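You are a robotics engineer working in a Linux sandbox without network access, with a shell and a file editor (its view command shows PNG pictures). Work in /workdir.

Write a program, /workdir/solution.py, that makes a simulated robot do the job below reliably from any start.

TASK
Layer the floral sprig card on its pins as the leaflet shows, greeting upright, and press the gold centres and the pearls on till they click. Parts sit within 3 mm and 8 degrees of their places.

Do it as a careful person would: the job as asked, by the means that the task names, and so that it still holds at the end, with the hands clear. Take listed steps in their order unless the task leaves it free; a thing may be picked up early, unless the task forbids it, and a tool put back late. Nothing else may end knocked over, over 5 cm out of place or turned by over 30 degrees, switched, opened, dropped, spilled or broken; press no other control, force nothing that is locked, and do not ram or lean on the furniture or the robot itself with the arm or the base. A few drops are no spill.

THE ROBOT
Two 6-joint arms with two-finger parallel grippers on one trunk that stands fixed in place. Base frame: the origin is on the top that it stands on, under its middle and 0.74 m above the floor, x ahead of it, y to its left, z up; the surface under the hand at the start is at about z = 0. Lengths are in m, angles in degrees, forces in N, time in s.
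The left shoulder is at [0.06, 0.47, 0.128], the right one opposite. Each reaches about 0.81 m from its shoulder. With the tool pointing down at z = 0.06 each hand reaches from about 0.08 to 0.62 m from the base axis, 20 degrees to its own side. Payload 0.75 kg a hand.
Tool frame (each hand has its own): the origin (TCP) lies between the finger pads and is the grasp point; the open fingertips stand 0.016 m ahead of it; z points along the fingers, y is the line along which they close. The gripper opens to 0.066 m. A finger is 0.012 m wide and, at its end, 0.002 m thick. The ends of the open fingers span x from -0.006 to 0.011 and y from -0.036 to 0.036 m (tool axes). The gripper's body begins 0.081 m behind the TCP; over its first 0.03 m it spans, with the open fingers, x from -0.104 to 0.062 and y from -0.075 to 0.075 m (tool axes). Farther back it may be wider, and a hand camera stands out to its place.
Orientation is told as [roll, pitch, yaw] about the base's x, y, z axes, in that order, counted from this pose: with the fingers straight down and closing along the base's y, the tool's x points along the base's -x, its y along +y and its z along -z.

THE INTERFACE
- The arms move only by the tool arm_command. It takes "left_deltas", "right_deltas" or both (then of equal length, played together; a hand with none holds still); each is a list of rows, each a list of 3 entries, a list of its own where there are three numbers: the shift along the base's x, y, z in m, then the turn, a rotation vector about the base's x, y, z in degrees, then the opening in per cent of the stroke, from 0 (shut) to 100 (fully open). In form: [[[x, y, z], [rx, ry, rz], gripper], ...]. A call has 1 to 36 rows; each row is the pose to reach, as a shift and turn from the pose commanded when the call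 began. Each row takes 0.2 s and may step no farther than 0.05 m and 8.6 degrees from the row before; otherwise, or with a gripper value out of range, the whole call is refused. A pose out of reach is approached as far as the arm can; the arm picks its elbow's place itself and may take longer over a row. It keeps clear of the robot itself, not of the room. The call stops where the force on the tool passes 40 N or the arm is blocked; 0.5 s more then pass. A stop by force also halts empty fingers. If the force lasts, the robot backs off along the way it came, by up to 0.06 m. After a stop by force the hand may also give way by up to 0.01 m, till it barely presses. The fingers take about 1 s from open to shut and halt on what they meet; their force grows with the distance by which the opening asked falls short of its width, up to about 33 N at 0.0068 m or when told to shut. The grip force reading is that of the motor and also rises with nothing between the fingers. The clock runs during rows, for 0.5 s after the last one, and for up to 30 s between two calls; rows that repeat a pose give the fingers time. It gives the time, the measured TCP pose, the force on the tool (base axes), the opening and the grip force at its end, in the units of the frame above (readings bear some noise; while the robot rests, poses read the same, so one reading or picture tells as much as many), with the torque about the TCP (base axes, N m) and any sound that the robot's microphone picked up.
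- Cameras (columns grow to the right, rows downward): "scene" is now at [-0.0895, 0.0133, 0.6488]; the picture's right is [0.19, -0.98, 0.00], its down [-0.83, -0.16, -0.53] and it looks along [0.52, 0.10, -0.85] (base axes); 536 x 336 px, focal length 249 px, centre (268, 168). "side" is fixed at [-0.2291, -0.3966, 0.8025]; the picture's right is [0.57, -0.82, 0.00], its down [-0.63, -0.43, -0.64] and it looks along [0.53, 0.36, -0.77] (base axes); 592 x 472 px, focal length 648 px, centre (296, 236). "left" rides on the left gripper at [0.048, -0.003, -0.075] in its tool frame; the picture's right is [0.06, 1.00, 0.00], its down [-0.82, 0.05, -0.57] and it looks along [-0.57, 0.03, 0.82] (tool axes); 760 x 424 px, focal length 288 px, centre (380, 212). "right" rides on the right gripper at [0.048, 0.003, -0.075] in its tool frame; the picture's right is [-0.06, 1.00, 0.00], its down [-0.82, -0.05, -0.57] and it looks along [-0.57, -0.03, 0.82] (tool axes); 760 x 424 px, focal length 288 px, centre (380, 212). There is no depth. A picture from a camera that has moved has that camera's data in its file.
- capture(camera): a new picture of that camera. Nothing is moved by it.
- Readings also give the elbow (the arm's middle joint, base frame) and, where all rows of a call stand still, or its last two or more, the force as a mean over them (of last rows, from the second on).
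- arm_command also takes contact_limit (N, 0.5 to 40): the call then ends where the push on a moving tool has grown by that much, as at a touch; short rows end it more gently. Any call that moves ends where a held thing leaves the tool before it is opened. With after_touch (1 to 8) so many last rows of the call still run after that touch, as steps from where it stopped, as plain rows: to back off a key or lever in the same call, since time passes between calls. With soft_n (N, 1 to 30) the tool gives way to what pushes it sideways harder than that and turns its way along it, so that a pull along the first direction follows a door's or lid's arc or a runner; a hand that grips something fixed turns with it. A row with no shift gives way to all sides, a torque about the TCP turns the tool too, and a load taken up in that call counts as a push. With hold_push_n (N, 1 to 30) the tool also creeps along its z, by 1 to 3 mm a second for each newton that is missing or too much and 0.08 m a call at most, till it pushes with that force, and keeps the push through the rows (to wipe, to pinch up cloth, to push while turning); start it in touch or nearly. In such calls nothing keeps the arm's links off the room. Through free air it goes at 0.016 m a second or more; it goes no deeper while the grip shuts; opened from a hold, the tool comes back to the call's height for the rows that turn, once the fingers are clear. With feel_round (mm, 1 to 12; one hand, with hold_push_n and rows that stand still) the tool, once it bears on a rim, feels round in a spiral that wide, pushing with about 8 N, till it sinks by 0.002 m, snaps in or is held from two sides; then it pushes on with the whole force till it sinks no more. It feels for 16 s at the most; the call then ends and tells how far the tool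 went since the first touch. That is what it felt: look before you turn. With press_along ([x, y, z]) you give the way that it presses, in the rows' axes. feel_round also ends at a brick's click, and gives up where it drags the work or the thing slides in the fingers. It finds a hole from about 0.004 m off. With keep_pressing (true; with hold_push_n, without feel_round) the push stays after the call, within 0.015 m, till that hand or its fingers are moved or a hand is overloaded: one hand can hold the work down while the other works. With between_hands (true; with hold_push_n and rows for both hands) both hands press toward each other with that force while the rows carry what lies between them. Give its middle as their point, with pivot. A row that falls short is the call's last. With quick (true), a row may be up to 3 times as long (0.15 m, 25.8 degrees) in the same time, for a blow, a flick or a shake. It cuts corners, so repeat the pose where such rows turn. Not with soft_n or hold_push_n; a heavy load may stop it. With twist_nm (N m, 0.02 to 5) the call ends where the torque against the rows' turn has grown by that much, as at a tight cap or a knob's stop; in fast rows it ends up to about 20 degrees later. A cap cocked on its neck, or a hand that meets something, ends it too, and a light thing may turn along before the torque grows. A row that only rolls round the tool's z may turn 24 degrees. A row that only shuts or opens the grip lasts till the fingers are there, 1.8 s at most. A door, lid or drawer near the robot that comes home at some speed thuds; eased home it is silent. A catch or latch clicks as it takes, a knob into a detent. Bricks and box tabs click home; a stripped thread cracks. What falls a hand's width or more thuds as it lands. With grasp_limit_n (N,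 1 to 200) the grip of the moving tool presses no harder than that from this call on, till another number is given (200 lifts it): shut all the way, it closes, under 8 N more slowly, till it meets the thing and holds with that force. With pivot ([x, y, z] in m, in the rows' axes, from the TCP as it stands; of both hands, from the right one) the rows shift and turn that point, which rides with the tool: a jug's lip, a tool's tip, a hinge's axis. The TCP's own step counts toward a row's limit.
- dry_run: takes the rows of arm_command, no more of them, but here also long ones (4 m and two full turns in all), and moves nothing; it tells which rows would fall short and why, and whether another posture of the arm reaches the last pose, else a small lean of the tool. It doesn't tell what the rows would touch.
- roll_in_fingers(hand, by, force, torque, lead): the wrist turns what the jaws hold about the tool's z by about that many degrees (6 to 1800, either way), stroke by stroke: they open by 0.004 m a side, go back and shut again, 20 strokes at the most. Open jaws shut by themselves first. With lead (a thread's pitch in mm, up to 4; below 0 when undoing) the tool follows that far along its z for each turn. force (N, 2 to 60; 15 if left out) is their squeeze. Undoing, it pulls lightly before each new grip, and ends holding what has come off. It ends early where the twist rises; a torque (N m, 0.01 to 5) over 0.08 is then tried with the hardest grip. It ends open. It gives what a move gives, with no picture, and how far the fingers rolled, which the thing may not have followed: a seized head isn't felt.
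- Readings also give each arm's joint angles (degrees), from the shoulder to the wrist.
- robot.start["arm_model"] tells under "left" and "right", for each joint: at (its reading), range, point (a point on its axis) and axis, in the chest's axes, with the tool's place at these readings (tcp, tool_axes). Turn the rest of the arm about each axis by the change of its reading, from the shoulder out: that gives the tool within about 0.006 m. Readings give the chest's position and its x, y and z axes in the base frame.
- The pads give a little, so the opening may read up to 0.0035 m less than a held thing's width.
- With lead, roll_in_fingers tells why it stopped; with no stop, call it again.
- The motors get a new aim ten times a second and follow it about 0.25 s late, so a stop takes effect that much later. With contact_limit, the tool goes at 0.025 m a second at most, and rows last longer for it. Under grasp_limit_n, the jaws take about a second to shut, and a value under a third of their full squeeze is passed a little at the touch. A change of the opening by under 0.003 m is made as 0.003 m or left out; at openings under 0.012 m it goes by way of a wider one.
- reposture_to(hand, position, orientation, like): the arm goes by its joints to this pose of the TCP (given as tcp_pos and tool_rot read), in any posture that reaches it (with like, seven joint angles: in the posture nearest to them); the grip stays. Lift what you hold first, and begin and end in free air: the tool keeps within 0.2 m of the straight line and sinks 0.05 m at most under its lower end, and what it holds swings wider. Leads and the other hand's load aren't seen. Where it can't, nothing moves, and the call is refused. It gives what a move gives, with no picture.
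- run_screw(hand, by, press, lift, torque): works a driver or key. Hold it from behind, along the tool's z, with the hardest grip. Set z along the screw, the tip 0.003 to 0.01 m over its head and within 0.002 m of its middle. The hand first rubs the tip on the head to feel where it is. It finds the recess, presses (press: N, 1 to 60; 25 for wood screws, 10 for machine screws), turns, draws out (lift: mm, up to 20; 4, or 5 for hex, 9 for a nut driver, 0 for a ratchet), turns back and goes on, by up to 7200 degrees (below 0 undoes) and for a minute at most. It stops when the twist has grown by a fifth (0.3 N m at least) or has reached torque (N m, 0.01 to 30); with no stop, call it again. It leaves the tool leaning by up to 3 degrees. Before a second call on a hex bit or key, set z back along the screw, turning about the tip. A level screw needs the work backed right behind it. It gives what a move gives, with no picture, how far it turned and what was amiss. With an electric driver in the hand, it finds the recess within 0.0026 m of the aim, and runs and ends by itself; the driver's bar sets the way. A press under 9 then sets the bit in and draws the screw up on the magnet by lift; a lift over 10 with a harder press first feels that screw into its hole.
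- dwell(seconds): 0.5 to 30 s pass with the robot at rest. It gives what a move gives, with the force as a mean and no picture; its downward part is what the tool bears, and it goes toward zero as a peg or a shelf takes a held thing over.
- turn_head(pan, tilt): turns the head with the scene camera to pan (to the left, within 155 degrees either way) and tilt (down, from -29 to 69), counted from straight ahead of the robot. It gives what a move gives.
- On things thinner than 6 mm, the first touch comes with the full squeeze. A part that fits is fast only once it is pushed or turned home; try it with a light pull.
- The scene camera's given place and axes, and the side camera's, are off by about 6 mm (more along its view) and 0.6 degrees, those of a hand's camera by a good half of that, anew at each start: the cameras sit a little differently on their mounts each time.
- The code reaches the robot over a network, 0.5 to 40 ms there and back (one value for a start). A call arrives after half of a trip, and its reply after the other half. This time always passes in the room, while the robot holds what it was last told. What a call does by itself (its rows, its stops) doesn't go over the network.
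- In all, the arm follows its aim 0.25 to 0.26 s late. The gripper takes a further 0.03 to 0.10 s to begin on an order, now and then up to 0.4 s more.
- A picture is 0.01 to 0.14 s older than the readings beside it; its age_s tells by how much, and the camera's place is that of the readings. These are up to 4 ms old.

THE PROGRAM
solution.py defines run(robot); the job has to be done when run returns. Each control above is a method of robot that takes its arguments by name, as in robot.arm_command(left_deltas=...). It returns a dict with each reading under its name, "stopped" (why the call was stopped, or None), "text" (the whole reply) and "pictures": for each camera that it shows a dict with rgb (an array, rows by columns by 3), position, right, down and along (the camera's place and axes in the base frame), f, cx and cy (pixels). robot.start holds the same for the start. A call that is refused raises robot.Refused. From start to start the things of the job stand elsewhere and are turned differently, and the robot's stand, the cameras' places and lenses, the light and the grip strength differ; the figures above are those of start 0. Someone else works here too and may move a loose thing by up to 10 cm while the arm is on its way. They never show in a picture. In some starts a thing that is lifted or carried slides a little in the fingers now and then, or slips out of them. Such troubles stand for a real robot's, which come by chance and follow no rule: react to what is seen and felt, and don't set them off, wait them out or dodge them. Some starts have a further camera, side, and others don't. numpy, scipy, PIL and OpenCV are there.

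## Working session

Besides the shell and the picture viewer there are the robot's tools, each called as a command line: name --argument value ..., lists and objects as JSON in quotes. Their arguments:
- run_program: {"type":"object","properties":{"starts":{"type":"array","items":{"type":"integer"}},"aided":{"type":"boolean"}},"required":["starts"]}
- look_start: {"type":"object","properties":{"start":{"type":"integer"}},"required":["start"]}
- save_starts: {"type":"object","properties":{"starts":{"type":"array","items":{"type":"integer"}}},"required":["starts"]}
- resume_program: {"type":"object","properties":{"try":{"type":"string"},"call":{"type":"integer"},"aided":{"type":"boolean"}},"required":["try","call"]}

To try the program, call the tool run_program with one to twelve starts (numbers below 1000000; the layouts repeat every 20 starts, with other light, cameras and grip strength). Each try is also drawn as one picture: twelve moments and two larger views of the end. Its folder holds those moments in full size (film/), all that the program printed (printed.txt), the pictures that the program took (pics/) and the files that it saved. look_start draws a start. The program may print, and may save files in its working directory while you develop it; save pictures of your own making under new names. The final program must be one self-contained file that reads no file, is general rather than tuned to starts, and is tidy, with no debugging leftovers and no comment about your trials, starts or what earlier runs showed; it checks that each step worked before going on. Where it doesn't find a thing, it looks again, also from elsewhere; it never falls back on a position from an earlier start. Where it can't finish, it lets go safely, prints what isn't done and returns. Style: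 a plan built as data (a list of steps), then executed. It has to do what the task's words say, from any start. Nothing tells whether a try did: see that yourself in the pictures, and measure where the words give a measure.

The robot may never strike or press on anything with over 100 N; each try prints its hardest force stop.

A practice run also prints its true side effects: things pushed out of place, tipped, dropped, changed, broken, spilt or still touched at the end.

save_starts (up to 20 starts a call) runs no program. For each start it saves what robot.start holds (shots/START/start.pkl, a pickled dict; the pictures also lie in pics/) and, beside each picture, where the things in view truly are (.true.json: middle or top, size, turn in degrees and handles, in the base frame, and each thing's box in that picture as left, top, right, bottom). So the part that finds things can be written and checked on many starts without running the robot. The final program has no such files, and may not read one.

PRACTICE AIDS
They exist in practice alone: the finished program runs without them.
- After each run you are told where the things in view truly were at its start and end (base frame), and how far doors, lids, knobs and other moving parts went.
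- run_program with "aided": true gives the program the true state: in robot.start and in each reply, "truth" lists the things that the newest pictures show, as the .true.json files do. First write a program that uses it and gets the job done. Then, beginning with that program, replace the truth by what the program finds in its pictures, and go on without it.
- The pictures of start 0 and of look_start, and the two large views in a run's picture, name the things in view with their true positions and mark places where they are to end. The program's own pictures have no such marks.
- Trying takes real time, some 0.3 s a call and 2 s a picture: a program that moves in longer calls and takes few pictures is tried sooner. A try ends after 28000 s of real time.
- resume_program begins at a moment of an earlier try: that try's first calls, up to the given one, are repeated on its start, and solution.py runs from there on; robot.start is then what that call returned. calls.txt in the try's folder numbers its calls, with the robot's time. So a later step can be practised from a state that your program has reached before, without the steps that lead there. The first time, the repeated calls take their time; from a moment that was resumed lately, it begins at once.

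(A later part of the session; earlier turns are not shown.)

```bash
cd /workdir; cat src/c_vision*
```

```text
# ---------------------------------------------------------------- pictures

# Lowest and highest hue in degrees, and least and full strength, of the log colours.
HUES = {'pink': (-8, 40, 0.12, 0.7), 'orange': (-60, -35, 0.12, 0.95), 'yellow': (-95, -66, 0.12, 1.15),
        'gold': (-95, -52, 0.42, 1.15), 'green': (-155, -108, 0.12, 0.6)}


def log_colour(rgb):
    """Log red over green, log blue over green and log brightness."""
    logs = np.log(np.float32(rgb) + 6)
    return np.stack([logs[..., 0] - logs[..., 1], logs[..., 2] - logs[..., 1], logs.mean(-1)], -1)


def grey_of(rgb):
    """The colour that the grey things have in this picture."""
    colours = log_colour(cv2.GaussianBlur(rgb, (0, 0), 1))[::2, ::2].reshape(-1, 3)
    colours = colours[colours[:, 2] > 4.4]
    grey = np.array([0, 0.06, 0])
    for radius in (0.15, 0.07, 0.04, 0.04):
        grey = np.median(colours[np.hypot(*(colours - grey).T[:2]) < radius], axis=0)
    return np.float32(grey)


def hue_match(colour, seen, slack=0):
    low, high = HUES[colour][:2]
    hue = np.arctan2(seen[..., 1], seen[..., 0]) / DEG
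    return ramp(hue + slack, low - 5, low + 5) * ramp(hue - slack, high + 5, high - 5)


def rim_match(colour, inside, outside):
    """How much two colours look like the two sides of the rim of a thing of that colour (0 to 1)."""
    strength, lighter = np.hypot(inside[..., 0], inside[..., 1]), inside[..., 2] - outside[..., 2]
    beside = np.hypot(outside[..., 0], outside[..., 1])
    if colour == 'ink':
        return ramp((inside - outside) @ [1, -1, 0], 0.05, 0.12) * ramp(beside, 0.25, 0.15)
    if colour == 'dark':
        return ramp(lighter, -0.25, -0.55)
    if colour == 'navy':
        return ramp(lighter, -0.12, -0.3) * ramp(inside[..., 1] - inside[..., 0], 0, 0.08)
    if colour == 'white':
        return ramp(strength, 0.28, 0.18) * np.maximum(ramp(lighter, 0.06, 0.18), ramp(beside, 0.1, 0.3))
    if colour == 'pearl':
        jump = np.hypot((inside - outside) @ [1, -1, 0] / 0.08, lighter / 0.4)
        return ramp(strength, 0.4, 0.28) * ramp(inside @ [1, -1, 0], -0.02, 0.04) * ramp(jump, 0.45, 1)
    if colour == 'grey':
        return ramp(strength, 0.2, 0.1) * ramp(outside[..., 0] - outside[..., 1], 0.12, 0.25)
    contrast = 0.55 * ramp(np.linalg.norm(inside - outside, axis=-1), 0.05, 0.16)
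    if colour == 'gold':        # it mirrors what lies beside it, but for the blue
        on_yellow = ramp(outside[..., 1], -0.6, -0.8)
        ends = np.maximum((1 - on_yellow) * ramp((outside - inside)[..., 1], 0.08, 0.25), on_yellow * contrast)
        return ramp(inside[..., 1], -0.15, -0.4) * ramp(inside[..., 0], 0, 0.12) * ends
    kept = np.sum(inside[..., :2] * outside[..., :2], axis=-1) / (strength ** 2 + 1e-6)
    return hue_match(colour, inside, 8) * ramp(strength - HUES[colour][2], 0, 0.13) * np.maximum(ramp(kept, 0.8, 0.55), contrast)


def sample(image, px):
    return cv2.remap(image, np.float32(px[..., 0]), np.float32(px[..., 1]), cv2.INTER_LINEAR)


def fill(mask, px, value=1):
    cv2.fillPoly(mask, [np.int32(np.clip(px, -3e4, 3e4) * 16)], value, shift=4)


class View:
    """One picture, with the pose of its camera as far as it is known."""

    def __init__(self, picture, grey, camera):
        self.rgb = np.float32(picture['rgb'])
        self.colours = log_colour(cv2.GaussianBlur(self.rgb, (0, 0), 0.7)) - grey
        self.camera, self.matches = camera, defaultdict(Match)
        self.focal, self.centre = picture['f'], np.array([picture['cx'], picture['cy']]) - 0.5
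        self.free = np.pad(np.ones(np.subtract(self.rgb.shape[:2], 2), np.float32), 1)

    def balance(self, points):
        """Makes the colour that most of these points have the grey one. Returns the change."""
        px = self.project(points)[None]
        seen = sample(self.colours, px)[sample(self.free, px) > 0.5]
        change = np.median(seen, axis=0) if len(seen) > 40 else np.zeros(3, np.float32)
        self.colours -= change
        return change

    def project(self, points):
        local = apply(inverse(self.camera), points)
        return self.centre + self.focal * local[:, :2] / np.maximum(local[:, 2:], 5)

    def plan(self, where, xs, ys):
        """The colours on a grid in the level plane of that pose, and where they are in plain view."""
        grid = np.stack(np.meshgrid(xs, ys), -1)
        px = self.project(apply(where, at_height(grid.reshape(-1, 2), 0))).reshape(grid.shape)
        return sample(self.colours, px), sample(self.free, px)

    def on_level(self, px, z):
        """Where the rays through these pixels meet the height z."""
        rays = at_height((np.atleast_2d(px) - self.centre) / self.focal, 1) @ self.camera[:3, :3].T
        return self.camera[:3, 3] + rays * (z - self.camera[2, 3]) / np.minimum(rays[:, 2:], -0.02)

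    def eye(self, where):
        return apply(inverse(where), self.camera[:3, 3])

    def cover(self, shape, where):
        return self.project(apply(where, shape.cover(self.eye(where))))

    def share(self, thing):
        """How much of the thing's outline is in plain view."""
        return sample(self.free, self.cover(thing.shape, thing.pose)[None]).mean()

    def without(self, things):
        """This view with the things blanked out."""
        view = copy(self)
        view.free = self.free.copy()
        for thing in things:
            fill(view.free, self.cover(thing.shape, thing.pose), 0)
        return view

    def distance(self, thing):
        return np.linalg.norm((thing.pose - self.camera)[:3, 3])

    def hide_fingers(self, hand, opening):
        rows, columns = self.free.shape
        for side in Fingers(max(opening - 0.6, 0)).sides:
            knee, *tip, back = self.project(apply(hand, side))
            outward = np.sign(knee[0] - tip[0][0])
            knee = knee + 0.6 * (knee - tip[0])
            border = knee + [outward * columns, -40]
            far = back + 8 * (back - tip[-1])
            fill(self.free, np.array([border, knee, *tip, far, [border[0], 9 * rows]]), 0)

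    def find_edges(self, px, normals, colour, reach, free):
        """For each pixel, how far along its normal the colour ends, and whether it does."""
        steps = np.arange(-reach - 3, reach + 4)
        lines = px[:, None] + steps[None, :, None] * normals[:, None]
        seen, clear = sample(self.colours, lines), sample(free, lines)

        def shifted(values, k):
            return values[:, 3 + k:len(steps) - 3 + k]

        score = np.minimum(np.minimum(shifted(clear, -3), shifted(clear, 3)), shifted(clear, 0))
        for k in (2, 3):
            score = np.minimum(score, rim_match(colour, shifted(seen, -k), shifted(seen, k)))
        slope = np.linalg.norm(shifted(seen, 1) - shifted(seen, -1), axis=-1)
        score = score * (0.3 + 0.7 * slope / (np.max(slope * (score > 0.3), axis=1, keepdims=True) + 1e-6))
        best = np.argmax(score * (1 - 0.5 * abs(steps[3:-3]) / (reach + 1)), axis=1)
        found = score[np.arange(len(best)), best] > 0.25
        offsets = steps[3:-3][best].astype(float)
        for _ in range(2):
            profile = sample(self.rgb, px[:, None] + (offsets[:, None] + np.linspace(-3, 3, 13))[..., None] * normals[:, None])
            outside = profile[:, -2:].mean(1)
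            jump = profile[:, :2].mean(1) - outside
            key = jump - 0.6 * jump.mean(1, keepdims=True) * (colour in (*HUES, 'ink', 'pearl'))
            share = np.einsum('nkc,nc->nk', profile - outside[:, None], key) / (np.sum(jump * key, 1)[:, None] + 1e-6)
            offsets += np.clip(0.5 * np.clip(share[:, 1:-1], -0.3, 1.3).sum(1) - 2.75, -1.5, 1.5)
        return offsets, found & (np.linalg.norm(jump, axis=1) > 15)

    def outline(self, shape, where):
        """Points of a shape's outline, with their pixels and the outward normals there."""
        points, ways = shape.outline(self.eye(where))
        px = self.project(apply(where, points))
        return points, px, unit(self.project(apply(where, points + 0.1 * ways)) - px) @ [[0, 1], [-1, 0]]

    def rim_shares(self, thing, where, shifts):
        """For each shift of that pose, how much of the thing's outline would lie on rims of its colour."""
        points, _, normals = self.outline(thing.shape, where)
        some = np.linspace(0, len(points), 35, endpoint=False).astype(int)
        px = self.project((shifts[:, None] + apply(where, points[some])).reshape(-1, 3)).reshape(len(shifts), -1, 2)
        sides = (sample(self.colours, px + side * normals[some]) for side in (-2.5, 2.5))
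        return np.mean(rim_match(thing.colour, *sides) * sample(self.free, px), axis=1)

    def trace(self, thing, reach, free):
        """Points of the thing's outline that show, each with the pixel and normal of the edge found there."""
        points, px, normals = self.outline(thing.shape, thing.pose)
        depth = apply(inverse(self.camera) @ thing.pose, points)[:, 2]
        shown = (sample(free, px[None])[0] > 0.5) & (depth > 20)
        points, px, normals = points[shown], px[shown], normals[shown]
        if not shown.any():
            return points, px, px, 0
        offsets, found = self.find_edges(px, normals, thing.colour, reach, free)
        return points[found], (px + offsets[:, None] * normals)[found], normals[found], shown.sum()

    def misfit(self, where, points, px, normals):
        """Pixels from the outline to its edges, and their change with a shift of each point."""
        world = apply(where, points)
        local = apply(inverse(self.camera), world)
        slopes = np.c_[normals, -np.sum(normals * local[:, :2], 1) / local[:, 2]] * self.focal / local[:, 2:]
        return np.sum((px - self.project(world)) * normals, 1), slopes @ self.camera[:3, :3].T, world


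@dataclass
class Match:
    """How well a thing's outline lies on the edges of a picture."""
    shown: int = 0
    hits: int = 0

    def good(self, share=0.5, least=12):
        return self.hits >= max(least, share * self.shown)


def reaches_for(pixels):
    """How far to look for edges in each round of a fit."""
    return [reach for reach in (40, 28, 20, 14, 10, 7, 5, 3, 3) if reach <= max(pixels, 5)]


def align(view, things, camera_doubt, pivot, reaches):
    """Fits the camera and the things to the picture, each as far as its doubt allows.

    The camera's doubt is that of a twist about the pivot. Returns the twist
    that was made, the doubt that is left of it, and each thing's match.
    """
    mount = inverse(pose(pivot)) @ view.camera
    priors = [pose(pivot)] + [thing.pose for thing in things]
    weights = [np.linalg.inv(d + 1e-12 * np.eye(6)) for d in [camera_doubt] + [thing.doubt for thing in things]]
    twists = np.zeros((len(priors), 6))
    matches = {thing: Match() for thing in things}
    for reach in reaches:
        free, traces = view.free.copy(), {}
        for thing in sorted(things, key=lambda t: -t.summit):
            traces[thing] = view.trace(thing, reach, free)
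            fill(free, view.cover(thing.shape, thing.pose), 0)
        scale = max(0.45, (reach - 1.5) / 3.5)
        for _ in range(3):
            normal, pull = np.zeros((twists.size, twists.size)), np.zeros(twists.size)
            for k, weight in enumerate(weights):
                normal[6 * k:6 * k + 6, 6 * k:6 * k + 6] = weight
                pull[6 * k:6 * k + 6] = -weight @ twists[k]
            for k, thing in enumerate(things, 1):
                errors, slopes, world = view.misfit(thing.pose, *traces[thing][:3])
                halo = thing.shape.halo
                uneven = errors - np.clip(np.median(errors) if len(errors) else 0, -halo, halo)
                matches[thing] = Match(traces[thing][3], int(np.sum(abs(uneven) < 1.0)))
                rows = np.c_[-slopes, -np.cross(world - pivot - twists[0, :3], slopes),
                             slopes, np.cross(world - thing.pose[:3, 3], slopes)]
                trust = 0.4 / (scale ** 2 + uneven ** 2)
                weighted = trust[:, None] * (rows - trust @ rows * halo ** 2 / (1 + halo ** 2 * trust.sum()))
                index = np.r_[:6, 6 * k:6 * k + 6]
                normal[np.ix_(index, index)] += rows.T @ weighted
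                pull[index] += errors @ weighted
            doubts = np.linalg.inv(normal)
            twists += (doubts @ pull).reshape(-1, 6)
            view.camera = nudged(priors[0], twists[0]) @ mount
            for k, thing in enumerate(things, 1):
                thing.pose = nudged(priors[k], twists[k])
    for k, thing in enumerate(things, 1):
        thing.doubt = doubts[6 * k:6 * k + 6, 6 * k:6 * k + 6]
    return twists[0], doubts[:6, :6], matches


def fit(view, thing, pixels):
    """Fits one thing to a picture whose camera is known, from so many pixels away. Returns its match."""
    return align(view, [thing], spread(0, 0, 0, 0), np.zeros(3), reaches_for(pixels))[2][thing]


def fit_all(views, thing):
    """Fits one thing to several pictures. Returns the least share of its outline that one of them shows."""
    doubt = thing.doubt
    for reach in (7, 5, 3, 3):
        thing.doubt = doubt
        matches = [align(view, [thing], spread(0, 0, 0, 0), np.zeros(3), [reach])[2][thing] for view in views]
    return min(match.hits / len(view.outline(thing.shape, thing.pose)[0]) for view, match in zip(views, matches))


def likely_poses(views, thing, middle, twins):
    """The poses near the middle, up to 21 mm above it, in which the thing's outline best lies on rims of its colour."""
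    across = np.arange(-36, 37, 1.5)
    shifts, found = np.array(list(product(across, across, np.arange(0, 22, 3.5)))), []
    for twin in twins:
        shifts = shifts[np.linalg.norm((middle + shifts - twin.pose[:3, 3])[:, :2], axis=1) > 9]
    for rest in thing.shape.rests():
        where = pose(middle) @ rest
        shares = sum(view.rim_shares(thing, where, shifts) for view in views)
        found.append((shares.max(), pose(shifts[shares.argmax()]) @ where))
    return [where for _, where in sorted(found, key=lambda pair: -pair[0])[:8]]


def evidence(colour, seen, free):
    """How much each point of a top view has that colour."""
    strength = np.hypot(seen[..., 0], seen[..., 1])
    if colour in HUES:
        return hue_match(colour, seen) * ramp(strength + 0.08, *HUES[colour][2:])
    plain = (strength < 0.08) & (free > 0)
    level = np.median(seen[plain, 2]) if plain.any() else 0
    plain = np.float32(plain & (abs(seen[..., 2] - level) < 0.2))
    level += cv2.GaussianBlur(plain * (seen[..., 2] - level), (0, 0), 15) / (cv2.GaussianBlur(plain, (0, 0), 15) + 0.01)
    if colour == 'pearl':
        return ramp(seen @ [1, -1, 0], 0.03, 0.1) * ramp(strength, 0.3, 0.2) * ramp(seen[..., 2] - level, -0.5, -0.2)
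    if colour == 'white':
        return ramp(seen[..., 2] - level, 0.02, 0.25) * ramp(strength, 0.28, 0.15)
    return ramp(seen[..., 2] - level, -0.15, -0.5) * ramp(seen[..., 1] - seen[..., 0], -0.05, 0.08)


def spot(view, thing, middle, radius, height, others=(), yaw=0, play=np.pi):
    """Seeks the thing lying level within the radius of that middle. Returns a score (0 to 1) and its pose."""
    size = thing.shape.radius
    cell = max(0.5, size / 40, np.max(radius) / 220)
    level, pad = height + 0.7 * thing.shape.top, int((size + 12) / cell)
    half = np.int32(np.broadcast_to(radius, 2) / cell)
    grid = np.stack(np.meshgrid(*(np.arange(-h - pad, h + pad + 1) for h in half)), -1) * cell + middle[:2]
    px = view.project(at_height(grid.reshape(-1, 2), level)).reshape(grid.shape)
    taken = np.zeros_like(view.free)
    for other in others:
        fill(taken, view.cover(other.shape, other.pose))
    free, vacant = sample(view.free, px), 1 - sample(cv2.dilate(taken, np.ones((3, 3))), px)
    shows = np.float32(evidence(thing.colour, sample(view.colours, px), free * vacant) * free * vacant)
    unprinted = np.hypot(*np.mgrid[-pad:pad + 1, -pad:pad + 1]) * cell >= thing.shape.printed
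    band = cv2.getStructuringElement(cv2.MORPH_ELLIPSE, (2 * int(max(4 / cell, 2)) + 1,) * 2)
    play, best = min(play, thing.shape.period / 2), (0, None)
    for turned in np.arange(-play, play, min(3 / size, 0.12)):
        where = pose([*middle[:2], height], turn(z=yaw + turned))
        inside = np.zeros((2 * pad + 1,) * 2, np.float32)
        fill(inside, (view.on_level(view.cover(thing.shape, where), level) - where[:3, 3])[:, :2] / cell + pad)
        own, around = inside * unprinted, cv2.dilate(inside, band) - inside
        scores = cv2.matchTemplate(shows, own / own.sum() - 0.8 * around / around.sum(), cv2.TM_CCORR)
        _, score, _, place = cv2.minMaxLoc(scores)
        if score > best[0]:
            best = (score, nudged(where, np.r_[(place - half) * cell, 0, 0, 0, 0]))
    return best


def ink_skew(view, thing):
    """Above 0 where the print's tall letters point to the thing's top, below 0 where it is upside down."""
    heights = np.arange(-7, 7.1, 0.25)
    seen, free = view.plan(raised(thing.pose, thing.shape.top), np.arange(-28, 28, 0.4), heights)
    light = seen[:, free.min(axis=0) > 0.5, 2]
    if light.shape[1] < 20:
        return 0
    dark, bright = np.percentile(light, (25, 95))
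    ink = ramp(light, (dark + bright) / 2, bright).sum(axis=1) + 1e-6
    heights -= np.average(heights, weights=ink)
    return np.average(heights ** 3, weights=ink) / np.average(heights ** 2, weights=ink) ** 1.5


def printed_ring(view):
    """The ring that is printed on the laid panel, as a thing to take bearings from."""
    view = view.without(Thing('pin', 'gold', cap_shape(3.5, top, 1), 0, pose((x, y, 1))) for x, y, top in PINS.values())
    level, corner = pose((0, 0, PANEL_TOP)), np.array([-70, -52])
    warmth = cv2.GaussianBlur(view.plan(level, *(np.arange(c, -c, 0.5) for c in corner))[0] @ [1, -1, 0], (0, 0), 1.2)
    rims = cv2.findContours(np.uint8(warmth > np.percentile(warmth, 35) + 0.11), cv2.RETR_LIST, cv2.CHAIN_APPROX_NONE)[0]
    edges = [along_edges(at_height(corner + rim[::-4, 0] / 2, 0), 2.2) for rim in rims if len(rim) > 100]
    if not edges:
        return None
    ring = Thing('ring', 'ink', Ink(*map(np.vstack, zip(*edges))), PANEL_TOP, level, spread(0.15, 0.1, 0.1, 0.15), placed=True)
    _, px, normals, _ = view.trace(ring, 3, view.free)
    points, onward = (view.on_level(p, PANEL_TOP) - level[:3, 3] for p in (px, px + normals @ [[0, -1], [1, 0]]))
    return replace(ring, shape=Ink(points, unit(onward - points))) if len(points) > 40 else None
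```

```bash
cd /workdir; cat src/d_arm*
```

```text
# ---------------------------------------------------------------- the arms

STROKE = 66.1
CRUISE = 62                     # the height at which the fingertips clear everything
JOINTS = [0, 1, 3, 4, 5, 6]
TIP = pose((3.3, 0, 16))        # the fingertips in the tool's frame
UPRIGHT = np.diag([-1, 1, -1])  # the tool's axes when its angles read zero
LEANS = (-42 * DEG, 30 * DEG)   # how far a hand may lean about the line along which it closes
BODY = np.array([(x, y * side, -97) for x, y in ((-107, 40), (-30, 75), (25, 75), (62, 25)) for side in (1, -1)])


def down(p, yaw):
    """The hand pointing down at p, with its camera toward yaw."""
    return pose(p, turn(z=yaw) @ np.diag([1, -1, -1]))


def clearance(hand, opening, points):
    """The least distance from the points to the fingers and the gap between them."""
    x, y, z = apply(inverse(hand), points).T
    back = np.maximum(-z, 0)
    outside = [np.maximum(x - 4.85 - 0.19 * back, -4.85 - 0.375 * back - x), abs(y) - opening / 2 - 2.14 - 0.49 * back, z]
    return np.linalg.norm(np.maximum(outside, 0), axis=0).min(initial=99)


def camera_pose(picture):
    axes = np.transpose([picture['right'], picture['down'], picture['along']])
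    return pose(1e3 * np.array(picture['position']), Rotation.from_matrix(axes).as_matrix())


class Chain:
    """An arm's kinematics, as its motors read them."""

    def __init__(self, start, side, from_base):
        model = start['arm_model'][side]
        chest = from_base @ pose(1e3 * np.array(start['chest position']), np.transpose(start['chest axes']))
        self.zero, self.range = (np.array(model[key])[JOINTS] * DEG for key in ('at', 'range'))
        self.points = apply(chest, 1e3 * np.array(model['point'])[JOINTS])
        self.axes = unit(np.array(model['axis'])[JOINTS]) @ chest[:3, :3].T
        self.sense = np.sign(self.axes[0, 2])       # the arms are mirror images
        tool = Rotation.from_matrix(np.transpose(model['tool_axes'])).as_matrix()
        self.tip = chest @ pose(1e3 * np.array(model['tcp']), tool) @ TIP

    def at(self, q):
        """The hand's pose and its Jacobian."""
        moved, points, axes = np.eye(4), [], []
        for point, axis, rot in zip(self.points, self.axes, Rotation.from_rotvec(self.axes * (q - self.zero)[:, None]).as_matrix()):
            points.append(apply(moved, point))
            axes.append(moved[:3, :3] @ axis)
            moved = moved @ pose(point - rot @ point, rot)
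        hand = moved @ self.tip
        return hand, np.c_[np.cross(axes, hand[:3, 3] - points), axes].T


def solve(kinematics, goal, q):
    """Joint angles near q that give the goal, or None."""
    scale = np.array([1, 1, 1, 200, 200, 200])
    for _ in range(40):
        hand, jacobian = kinematics(q)
        error, jacobian = difference(goal, hand) * scale, jacobian * scale[:, None]
        if abs(error).max() < 0.005:
            return q
        step = np.linalg.solve(jacobian.T @ jacobian + 0.1 * np.eye(6), jacobian.T @ error)
        q = q + step / max(1, abs(step).max() / 0.3)
    return None


class Errors:
    """How far the hand truly lies from its reading: a Gaussian process over the joint angles."""
    FIXED = np.square(np.r_[[2 * DEG] * 6, [2 * DEG] * 6, [1.5] * 3, [0.5 * DEG] * 3, 10, 10, 2, 0.2 * DEG, 0.2 * DEG, DEG])

    def __init__(self):
        self.angles, self.rows, self.values = np.zeros((0, 6)), np.zeros((0, 6, 24)), np.zeros(0)
        self.gram, self.inverse, self.weights = np.zeros((0, 0)), np.zeros((0, 0)), np.zeros((0, 24))

    @staticmethod
    def basis(hand, jacobian):
        """The effect of joint offsets, of sag, and of offsets of the tool and of the card."""
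        weight_arm = jacobian[2] - np.cross(jacobian[3:].T, 120 * hand[:3, 2])[:, 2]
        card = np.eye(6)
        card[:3, 3:] = np.cross(np.eye(3), hand[:3, 3]).T
        return np.c_[jacobian, jacobian * weight_arm / [400, 400, 300, 80, 80, 80], np.kron(np.eye(2), hand[:3, :3]), card]

    def kernel(self, q, angles, ages):
        apart = np.linalg.norm((angles - q) * [1, 1, 1, 1, 1, 0.5], axis=1)
        local = (0.5 * DEG) ** 2 * np.exp(-0.5 * (apart / 0.7) ** 2) + (0.08 * DEG) ** 2 * np.exp(-apart / 0.4)
        local += (0.03 * DEG) ** 2 * np.exp(-ages / 2)
        return self.FIXED + local[:, None] * (np.arange(24) < 6)

    def links(self, q, age):
        return self.kernel(q, self.angles, np.arange(len(self.angles))[::-1] + age)

    def mean(self, q, basis):
        return basis @ np.sum(self.links(q, 0) * self.weights, axis=0)

    def doubt(self, q, basis):
        shared = (self.rows * self.links(q, 1)[:, None]).reshape(-1, 24) @ basis.T
        return basis * self.kernel(q, q[None], np.zeros(1)) @ basis.T - shared.T @ self.inverse @ shared

    def learn(self, q, basis, error, twist, before, after):
        """Takes in a fit that moved the estimate by twist, to error, and narrowed its doubt from before to after."""
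        gains, axes = np.linalg.eigh(np.linalg.inv(after) - np.linalg.inv(before))
        roots = np.sqrt(np.maximum(gains, 1e-4))
        rows = roots[:, None] * axes.T @ basis
        value = roots * (axes.T @ error) + axes.T @ np.linalg.solve(before, twist) / roots
        shared = (self.rows * self.links(q, 1)[:, None]).reshape(-1, 24) @ rows.T
        own = rows * self.kernel(q, q[None], np.zeros(1)) @ rows.T + np.eye(6)
        self.gram = np.block([[self.gram, shared], [shared.T, own]])
        self.angles, self.values = np.vstack([self.angles, q]), np.r_[self.values, value]
        self.rows = np.concatenate([self.rows, rows[None]])
        self.inverse = np.linalg.inv(self.gram)
        self.weights = np.einsum('nij,ni->nj', self.rows, np.linalg.solve(self.gram, self.values).reshape(-1, 6))


class Arm:
    """Moves a hand to true poses, through the friction in its joints."""
    # How far the command leads a joint that turns backward, and one that turns forward, at 500 mm of reach.
    LEADS = np.array([[-0.14, -1.9, -0.8, -0.2, -0.2, -0.15], [0.18, -0.35, -0.1, 0.35, 0.4, 0.2]]) * DEG
    LEAD_RANGE = np.array([0.25, 0.7, 0.5, 0.6, 0.6, 0.3]) * DEG
    SHAKE = np.array([0.8, -0.8, 0.5, -0.4, 0]) * DEG       # leaves a wrist joint in the middle of its play
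    STIFFNESS = np.array([43, 265, 227, 10, 37, 10])        # N m for each radian
    BENT = np.where(np.arange(6) == 2, 25 * DEG, -np.inf)   # keeps the elbow on its side of the stretched arm
    WRIST = np.isin(np.arange(6), (3, 4))
    FINE = ([3, 4, 5], [1, 3, 4, 5], [1, 2, 3, 4, 5], [0, 1, 2, 3, 4, 5])

    def __init__(self, robot, side, from_base):
        self.robot, self.side, self.from_base = robot, side, from_base
        self.chain, self.errors = Chain(robot.start, side, from_base), Errors()
        self.leads = self.LEADS.copy()
        self.read(robot.start)
        self.order, self.asked = self.q, STROKE         # commanded angles and opening
        self.adrift = True                              # whether the commanded pose is known only roughly
        self.mount = self.grey = None                   # the camera in the hand's frame; its colour cast
        self.held = self.grip = self.grip_doubt = None  # the thing in the fingers; its pose in the hand's frame
        self.squash = 1.0                               # the share of its width that the fingers leave it
        self.origin = self.first_grip = None            # the hand's pose and the grip when it took the thing
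        self.misses = 0                                 # how often it has missed the pins with this grip
        self.clicked = False                            # whether a click was heard in one of its moves

    def read(self, reply):
        rot = Rotation.from_euler('xyz', reply[f'{self.side}_tool_rot'], degrees=True).as_matrix() @ UPRIGHT
        tip = self.from_base @ pose(1e3 * np.array(reply[f'{self.side}_tcp_pos']), rot) @ TIP
        angles = np.array(reply[f'{self.side}_joint angles'])[JOINTS] * DEG
        solved = solve(self.chain.at, tip, angles)
        self.q = angles if solved is None else solved
        self.opening = 1e3 * reply[f'{self.side}_width']

    def truly(self, q):
        """The hand's true pose at these readings, and its Jacobian."""
        hand, jacobian = self.chain.at(q)
        return nudged(hand, self.errors.mean(q, Errors.basis(hand, jacobian))), jacobian

    @property
    def hand(self):
        return self.truly(self.q)[0]

    def carried(self):
        """The held thing as it now is in the fingers."""
        hand = self.hand
        shape = self.held.shape.gripped(unit(self.grip[1, :3] * [1, 1, 0]), self.squash)
        return replace(self.held, shape=shape, pose=hand @ self.grip, doubt=turned_doubt(self.grip_doubt, hand[:3, :3]))

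    def note_grip(self, thing):
        """Takes the held thing to be where this copy of it is."""
        hand = self.hand
        self.grip, self.grip_doubt = inverse(hand) @ thing.pose, turned_doubt(thing.doubt, hand[:3, :3].T)

    def doubt(self):
        return self.errors.doubt(self.q, Errors.basis(*self.chain.at(self.q)))

    def learn(self, hand, twist, before, after):
        read, jacobian = self.chain.at(self.q)
        self.errors.learn(self.q, Errors.basis(read, jacobian), difference(hand, read), twist, before, after)

    def posture(self, goal):
        """Joint angles for the goal that keep well within the arm's range, or None."""
        out = (goal[:3, 3] - 216 * goal[:3, 2] - self.chain.points[0])[:2]
        waist = np.arctan2(-out[0], out[1])
        roll = wrapped(waist - np.arctan2(goal[0, 0], -goal[1, 0]))
        q = solve(self.truly, goal, np.array([self.chain.sense * waist, 20 * DEG, 80 * DEG, 0, 80 * DEG, self.chain.sense * roll]))
        if q is None:
            return None
        q[5] = wrapped(q[5])
        low, high = self.chain.range.T + np.array([[8, 8, 22, 8, 8, 12], [-8, -6, -15, -8, -6, -12]]) * DEG
        return q if np.all((low < q) & (q < high)) else None

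    def strain(self, hand, opening=0, obstacles=np.zeros((0, 3))):
        """How awkward this pose is."""
        body = apply(hand, BODY)
        q = self.posture(raised(hand, 70 - hand[2, 3])) if body[:, 2].min() > 30 else None
        if q is None:
            return np.inf
        to_leaflet = np.min(215 + 0.45 * body[:, 2] - body[:, 1])
        return (25 * ramp(q[2], 58 * DEG, 22 * DEG) ** 2 + 0.2 * abs(q[5]) + 10 * ramp(to_leaflet, 12, -10)
                + 10 * ramp(clearance(hand, opening, obstacles), 7, 0) ** 2 + 40 * hand[2, 1] ** 2)

    def tool(self, q):
        """The TCP's pose in the base frame, as it is read at these angles."""
        return inverse(self.from_base) @ self.chain.at(q)[0] @ inverse(TIP)

    def load(self, q):
        """By how much the arm's weight scales the leads."""
        reach = np.linalg.norm((apply(self.chain.at(q)[0], (0, 0, -150)) - self.chain.points[0])[:2]) / 500
        return np.array([[1, reach, (1 + reach) / 2, 1, 1, 1], np.ones(6)])

    def eased(self):
        """Commanded angles at which friction surely holds each joint where it is."""
        low, high = self.leads * self.load(self.q)
        return self.q + np.clip(self.order - self.q, 0.7 * low + 0.3 * high, 0.3 * low + 0.7 * high)

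    def note_leads(self, ways, shaken=False):
        """Learns from the lead that is left after each joint was sent the given way or was shaken."""
        misses = (self.order - self.q) / self.load(self.q) - self.leads
        self.leads += 0.4 * np.clip(misses, -0.5 * DEG, 0.5 * DEG) * np.array([ways < 0, ways > 0]) * ~self.WRIST
        self.leads += 0.4 * np.clip(misses.mean(axis=0), -DEG, DEG) * shaken
        self.leads = self.LEADS + np.clip(self.leads - self.LEADS, -self.LEAD_RANGE, self.LEAD_RANGE)
        self.leads[0] = np.minimum(self.leads[0], self.leads[1] - 0.15 * DEG)

    def anchor(self):
        """Sets the commanded pose outright, as rows only shift it. The hand must be in free air."""
        if not self.adrift:
            return
        order = self.eased()
        tool = self.tool(order)
        with suppress(self.robot.Refused):
            self.read(self.robot.reposture_to(
                hand=self.side, position=(tool[:3, 3] / 1e3).tolist(), like=np.insert(order / DEG, 2, 0).tolist(),
                orientation=Rotation.from_matrix(tool[:3, :3] @ UPRIGHT).as_euler('xyz', degrees=True).tolist()))
            self.order, self.adrift = order, False

    def send(self, orders, openings=None, **options):
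        """Plays rows of commanded joint angles, with one opening or with one for each row."""
        openings = np.broadcast_to(self.asked if openings is None else np.clip(openings, 0, STROKE), len(orders))
        start = self.tool(self.order)
        deltas = [difference(self.tool(q), start) for q in orders]
        rows = [[(d[:3] / 1e3).tolist(), (d[3:] / DEG).tolist(), 100 * float(w) / STROKE] for d, w in zip(deltas, openings)]
        try:
            reply = self.robot.arm_command(**{f'{self.side}_deltas': rows}, **options)
        except self.robot.Refused as refusal:
            raise Trouble(f'the {self.side} arm refused a move: {refusal}') from None
        before = self.q
        self.read(reply)
        self.clicked |= any(sound in str(reply.get('heard')) for sound in ('click', 'snap'))
        self.order, self.asked = orders[-1], openings[-1]
        if reply['stopped']:        # the command is now the pose at the stop, from which the arm has since sagged
            self.order, self.adrift = before if abs(self.q - before).max() < 1.5 * DEG else self.q, True
            raise Trouble(f"the {self.side} arm was stopped: {reply['stopped']}")

    def follow(self, poses, openings=None):
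        """Goes through poses that lie close together, one in each row."""
        q, lead, orders = self.q, self.order - self.q, []
        for goal in poses:
            before, q = q, solve(self.truly, goal, np.maximum(q, self.BENT))
            if q is None or np.any((q < self.chain.range[:, 0]) | (q > self.chain.range[:, 1])):
                raise Trouble(f'the {self.side} arm cannot reach {goal[:3, 3].round()}')
            low, high = self.leads * self.load(q)
            lead = np.clip(lead + 10 * (q - before), low, high)
            orders.append(q + lead)
        openings = np.broadcast_to(self.asked if openings is None else openings, len(orders))
        orders, openings = orders + orders[-1:], np.r_[openings, openings[-1]]
        for k in range(0, len(orders), 36):
            self.send(orders[k:k + 36], openings[k:k + 36])
        self.note_leads(1.0 * (lead >= high) - (lead <= low))

    def travel(self, *goals, opening=None, speed=36):
        """Goes through the goals along straight lines, to within a few millimetres."""
        poses = [self.hand]
        for goal in goals:
            start = poses[-1]
            first, last = self.posture(start), self.posture(goal)
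            yaw = wrapped(np.arctan2(goal[1, 0], goal[0, 0]) - np.arctan2(start[1, 0], start[0, 0]))
            swing = 0
            if first is not None and last is not None and max(abs(first[3]), abs(last[3])) < 1:
                by_joints = self.chain.sense * (last - first) @ [1, 0, 0, 0, 0, -1]
                yaw, swing = by_joints + wrapped(yaw - by_joints), abs(last - first).max()
            way = difference(goal, pose(start[:3, 3], turn(z=yaw) @ start[:3, :3]))
            turning = max(abs(yaw) + np.linalg.norm(way[3:]), swing)
            count = int(1.25 * max(np.linalg.norm(way[:3]) / speed, turning / (6.5 * DEG))) + 2
            pace = np.minimum(np.minimum(np.arange(count) + 1.5, np.arange(count)[::-1] + 0.5), max(1, count / 6))
            for share in np.cumsum(pace) / pace.sum():
                rot = turn(z=(share - 1) * yaw) @ turn(*share * way[3:]) @ turn(z=yaw) @ start[:3, :3]
                poses.append(pose(start[:3, 3] + share * way[:3], rot))
        self.follow(poses[1:], opening)

    def carry(self, goal, opening=None):
        """Goes to the goal over the top of everything."""
        if self.hand[2, 3] > 44:
            self.anchor()
        ways = [raised(end, CRUISE - end[2, 3]) for end in (self.hand, goal) if end[2, 3] < CRUISE - 8]
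        self.travel(*ways, goal, opening=opening)

    def settle(self, goal, tolerance, point=(0, 0, 0), tries=8, stride=np.inf, shake=True):
        """Brings a point of the hand to where the goal puts it, moving as few joints as will do.

        The tolerance holds for the place across and in height (mm), and for lean and yaw (degrees).
        No step changes the height by more than the stride. Returns whether the tolerance was met.
        """
        scale = np.repeat(tolerance, [2, 1, 2, 1]) * [1, 1, 1, DEG, DEG, DEG]
        for attempt in range(tries + 1):
            hand, jacobian = self.truly(self.q)
            jacobian[:3] += np.cross(jacobian[3:].T, hand[:3, :3] @ point).T
            error, jacobian = difference(goal @ pose(point), hand @ pose(point)) / scale, jacobian / scale[:, None]
            met = max(np.hypot(*error[:2]), np.hypot(*error[3:5]), abs(error[2]), abs(error[5])) < 1
            if met or attempt == tries:
                return met
            error[2] = np.clip(error[2], -stride / scale[2], stride / scale[2])
            for joints in self.FINE:
                step, firm = np.zeros(6), np.array([3, 3, 1, 1, 1, 1])
                step[joints] = np.linalg.lstsq(jacobian[:, joints] * firm[:, None], error * firm, rcond=None)[0]
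                left = error - jacobian @ step
                if max(np.hypot(*left[3:5]), abs(left).max()) < 0.85:
                    break
            step *= np.linalg.norm(jacobian * step, axis=0) > 0.4
            self.shift(step / max(1, abs(step).max() / (3 * DEG)), shake)

    def shift(self, step, shake=False):
        """Turns joints by small angles; those with none are eased so that friction holds them."""
        low, high = self.leads * self.load(self.q)
        shaken = self.WRIST & (step != 0) & shake
        lead = np.where(shaken, (low + high) / 2, np.where(step > 0, high, low))
        first, last = (np.where(step != 0, self.q + lead + share * step, self.eased()) for share in (0.5, 1))
        orders = np.array([first] + [last] * (4 if shaken.any() else 1))
        self.send(orders + np.outer(self.SHAKE[:len(orders)], shaken))
        self.note_leads(np.sign(step), shaken)

    def lift(self, height):
        """Rises straight up in small steps, as is needed to come off a pin. Returns whether the hand followed."""
        goal = raised(self.hand, height)
        self.settle(goal, (2, 2.5, 3, 3), stride=3.5, tries=3 + int(height / 3), shake=False)
        return goal[2, 3] - self.hand[2, 3] < max(2.5, height / 2)

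    def rise(self, point):
        """The hand's twist that comes of raising a point of it by 1 mm with the shoulder alone."""
        hand, jacobian = self.truly(self.q)
        gain = (jacobian[:3, 1] + np.cross(jacobian[3:, 1], hand[:3, :3] @ point))[2]
        return jacobian[:, 1] / gain, 1 / gain

    def swung(self, goal, height, point):
        """The pose at that height above the goal from which the shoulder alone brings the hand to it."""
        return nudged(goal, self.rise(point)[0] * height)

    def swing(self, height, point):
        """Changes the height by the shoulder alone, which keeps the hand on a sure arc."""
        self.shift(np.eye(6)[1] * height * self.rise(point)[1])

    def push(self, start, force):
        """Presses straight down with about that force from the angles at the start."""
        torque = -force * self.truly(start)[1][2] / 1e3
        low, high = self.leads * self.load(start)
        order = start + np.interp(torque, (-1, 1), (0, 1)) * (high - low) + low + torque / self.STIFFNESS
        self.send(np.linspace(self.order, order, 5)[[1, 2, 3, 4, 4]])

    def fingers(self, opening):
        self.send([self.eased()] * 3, opening)

    def squeeze(self, force, opening=0):
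        """Shuts the fingers to that opening, but with no more than that force."""
        for _ in range(5):
            before = self.opening
            with suppress(Trouble):     # a part that gives way is reported as having left the fingers
                self.send([self.eased()] * 4, opening, grasp_limit_n=force)
                if before - self.opening < 0.3:
                    break
```

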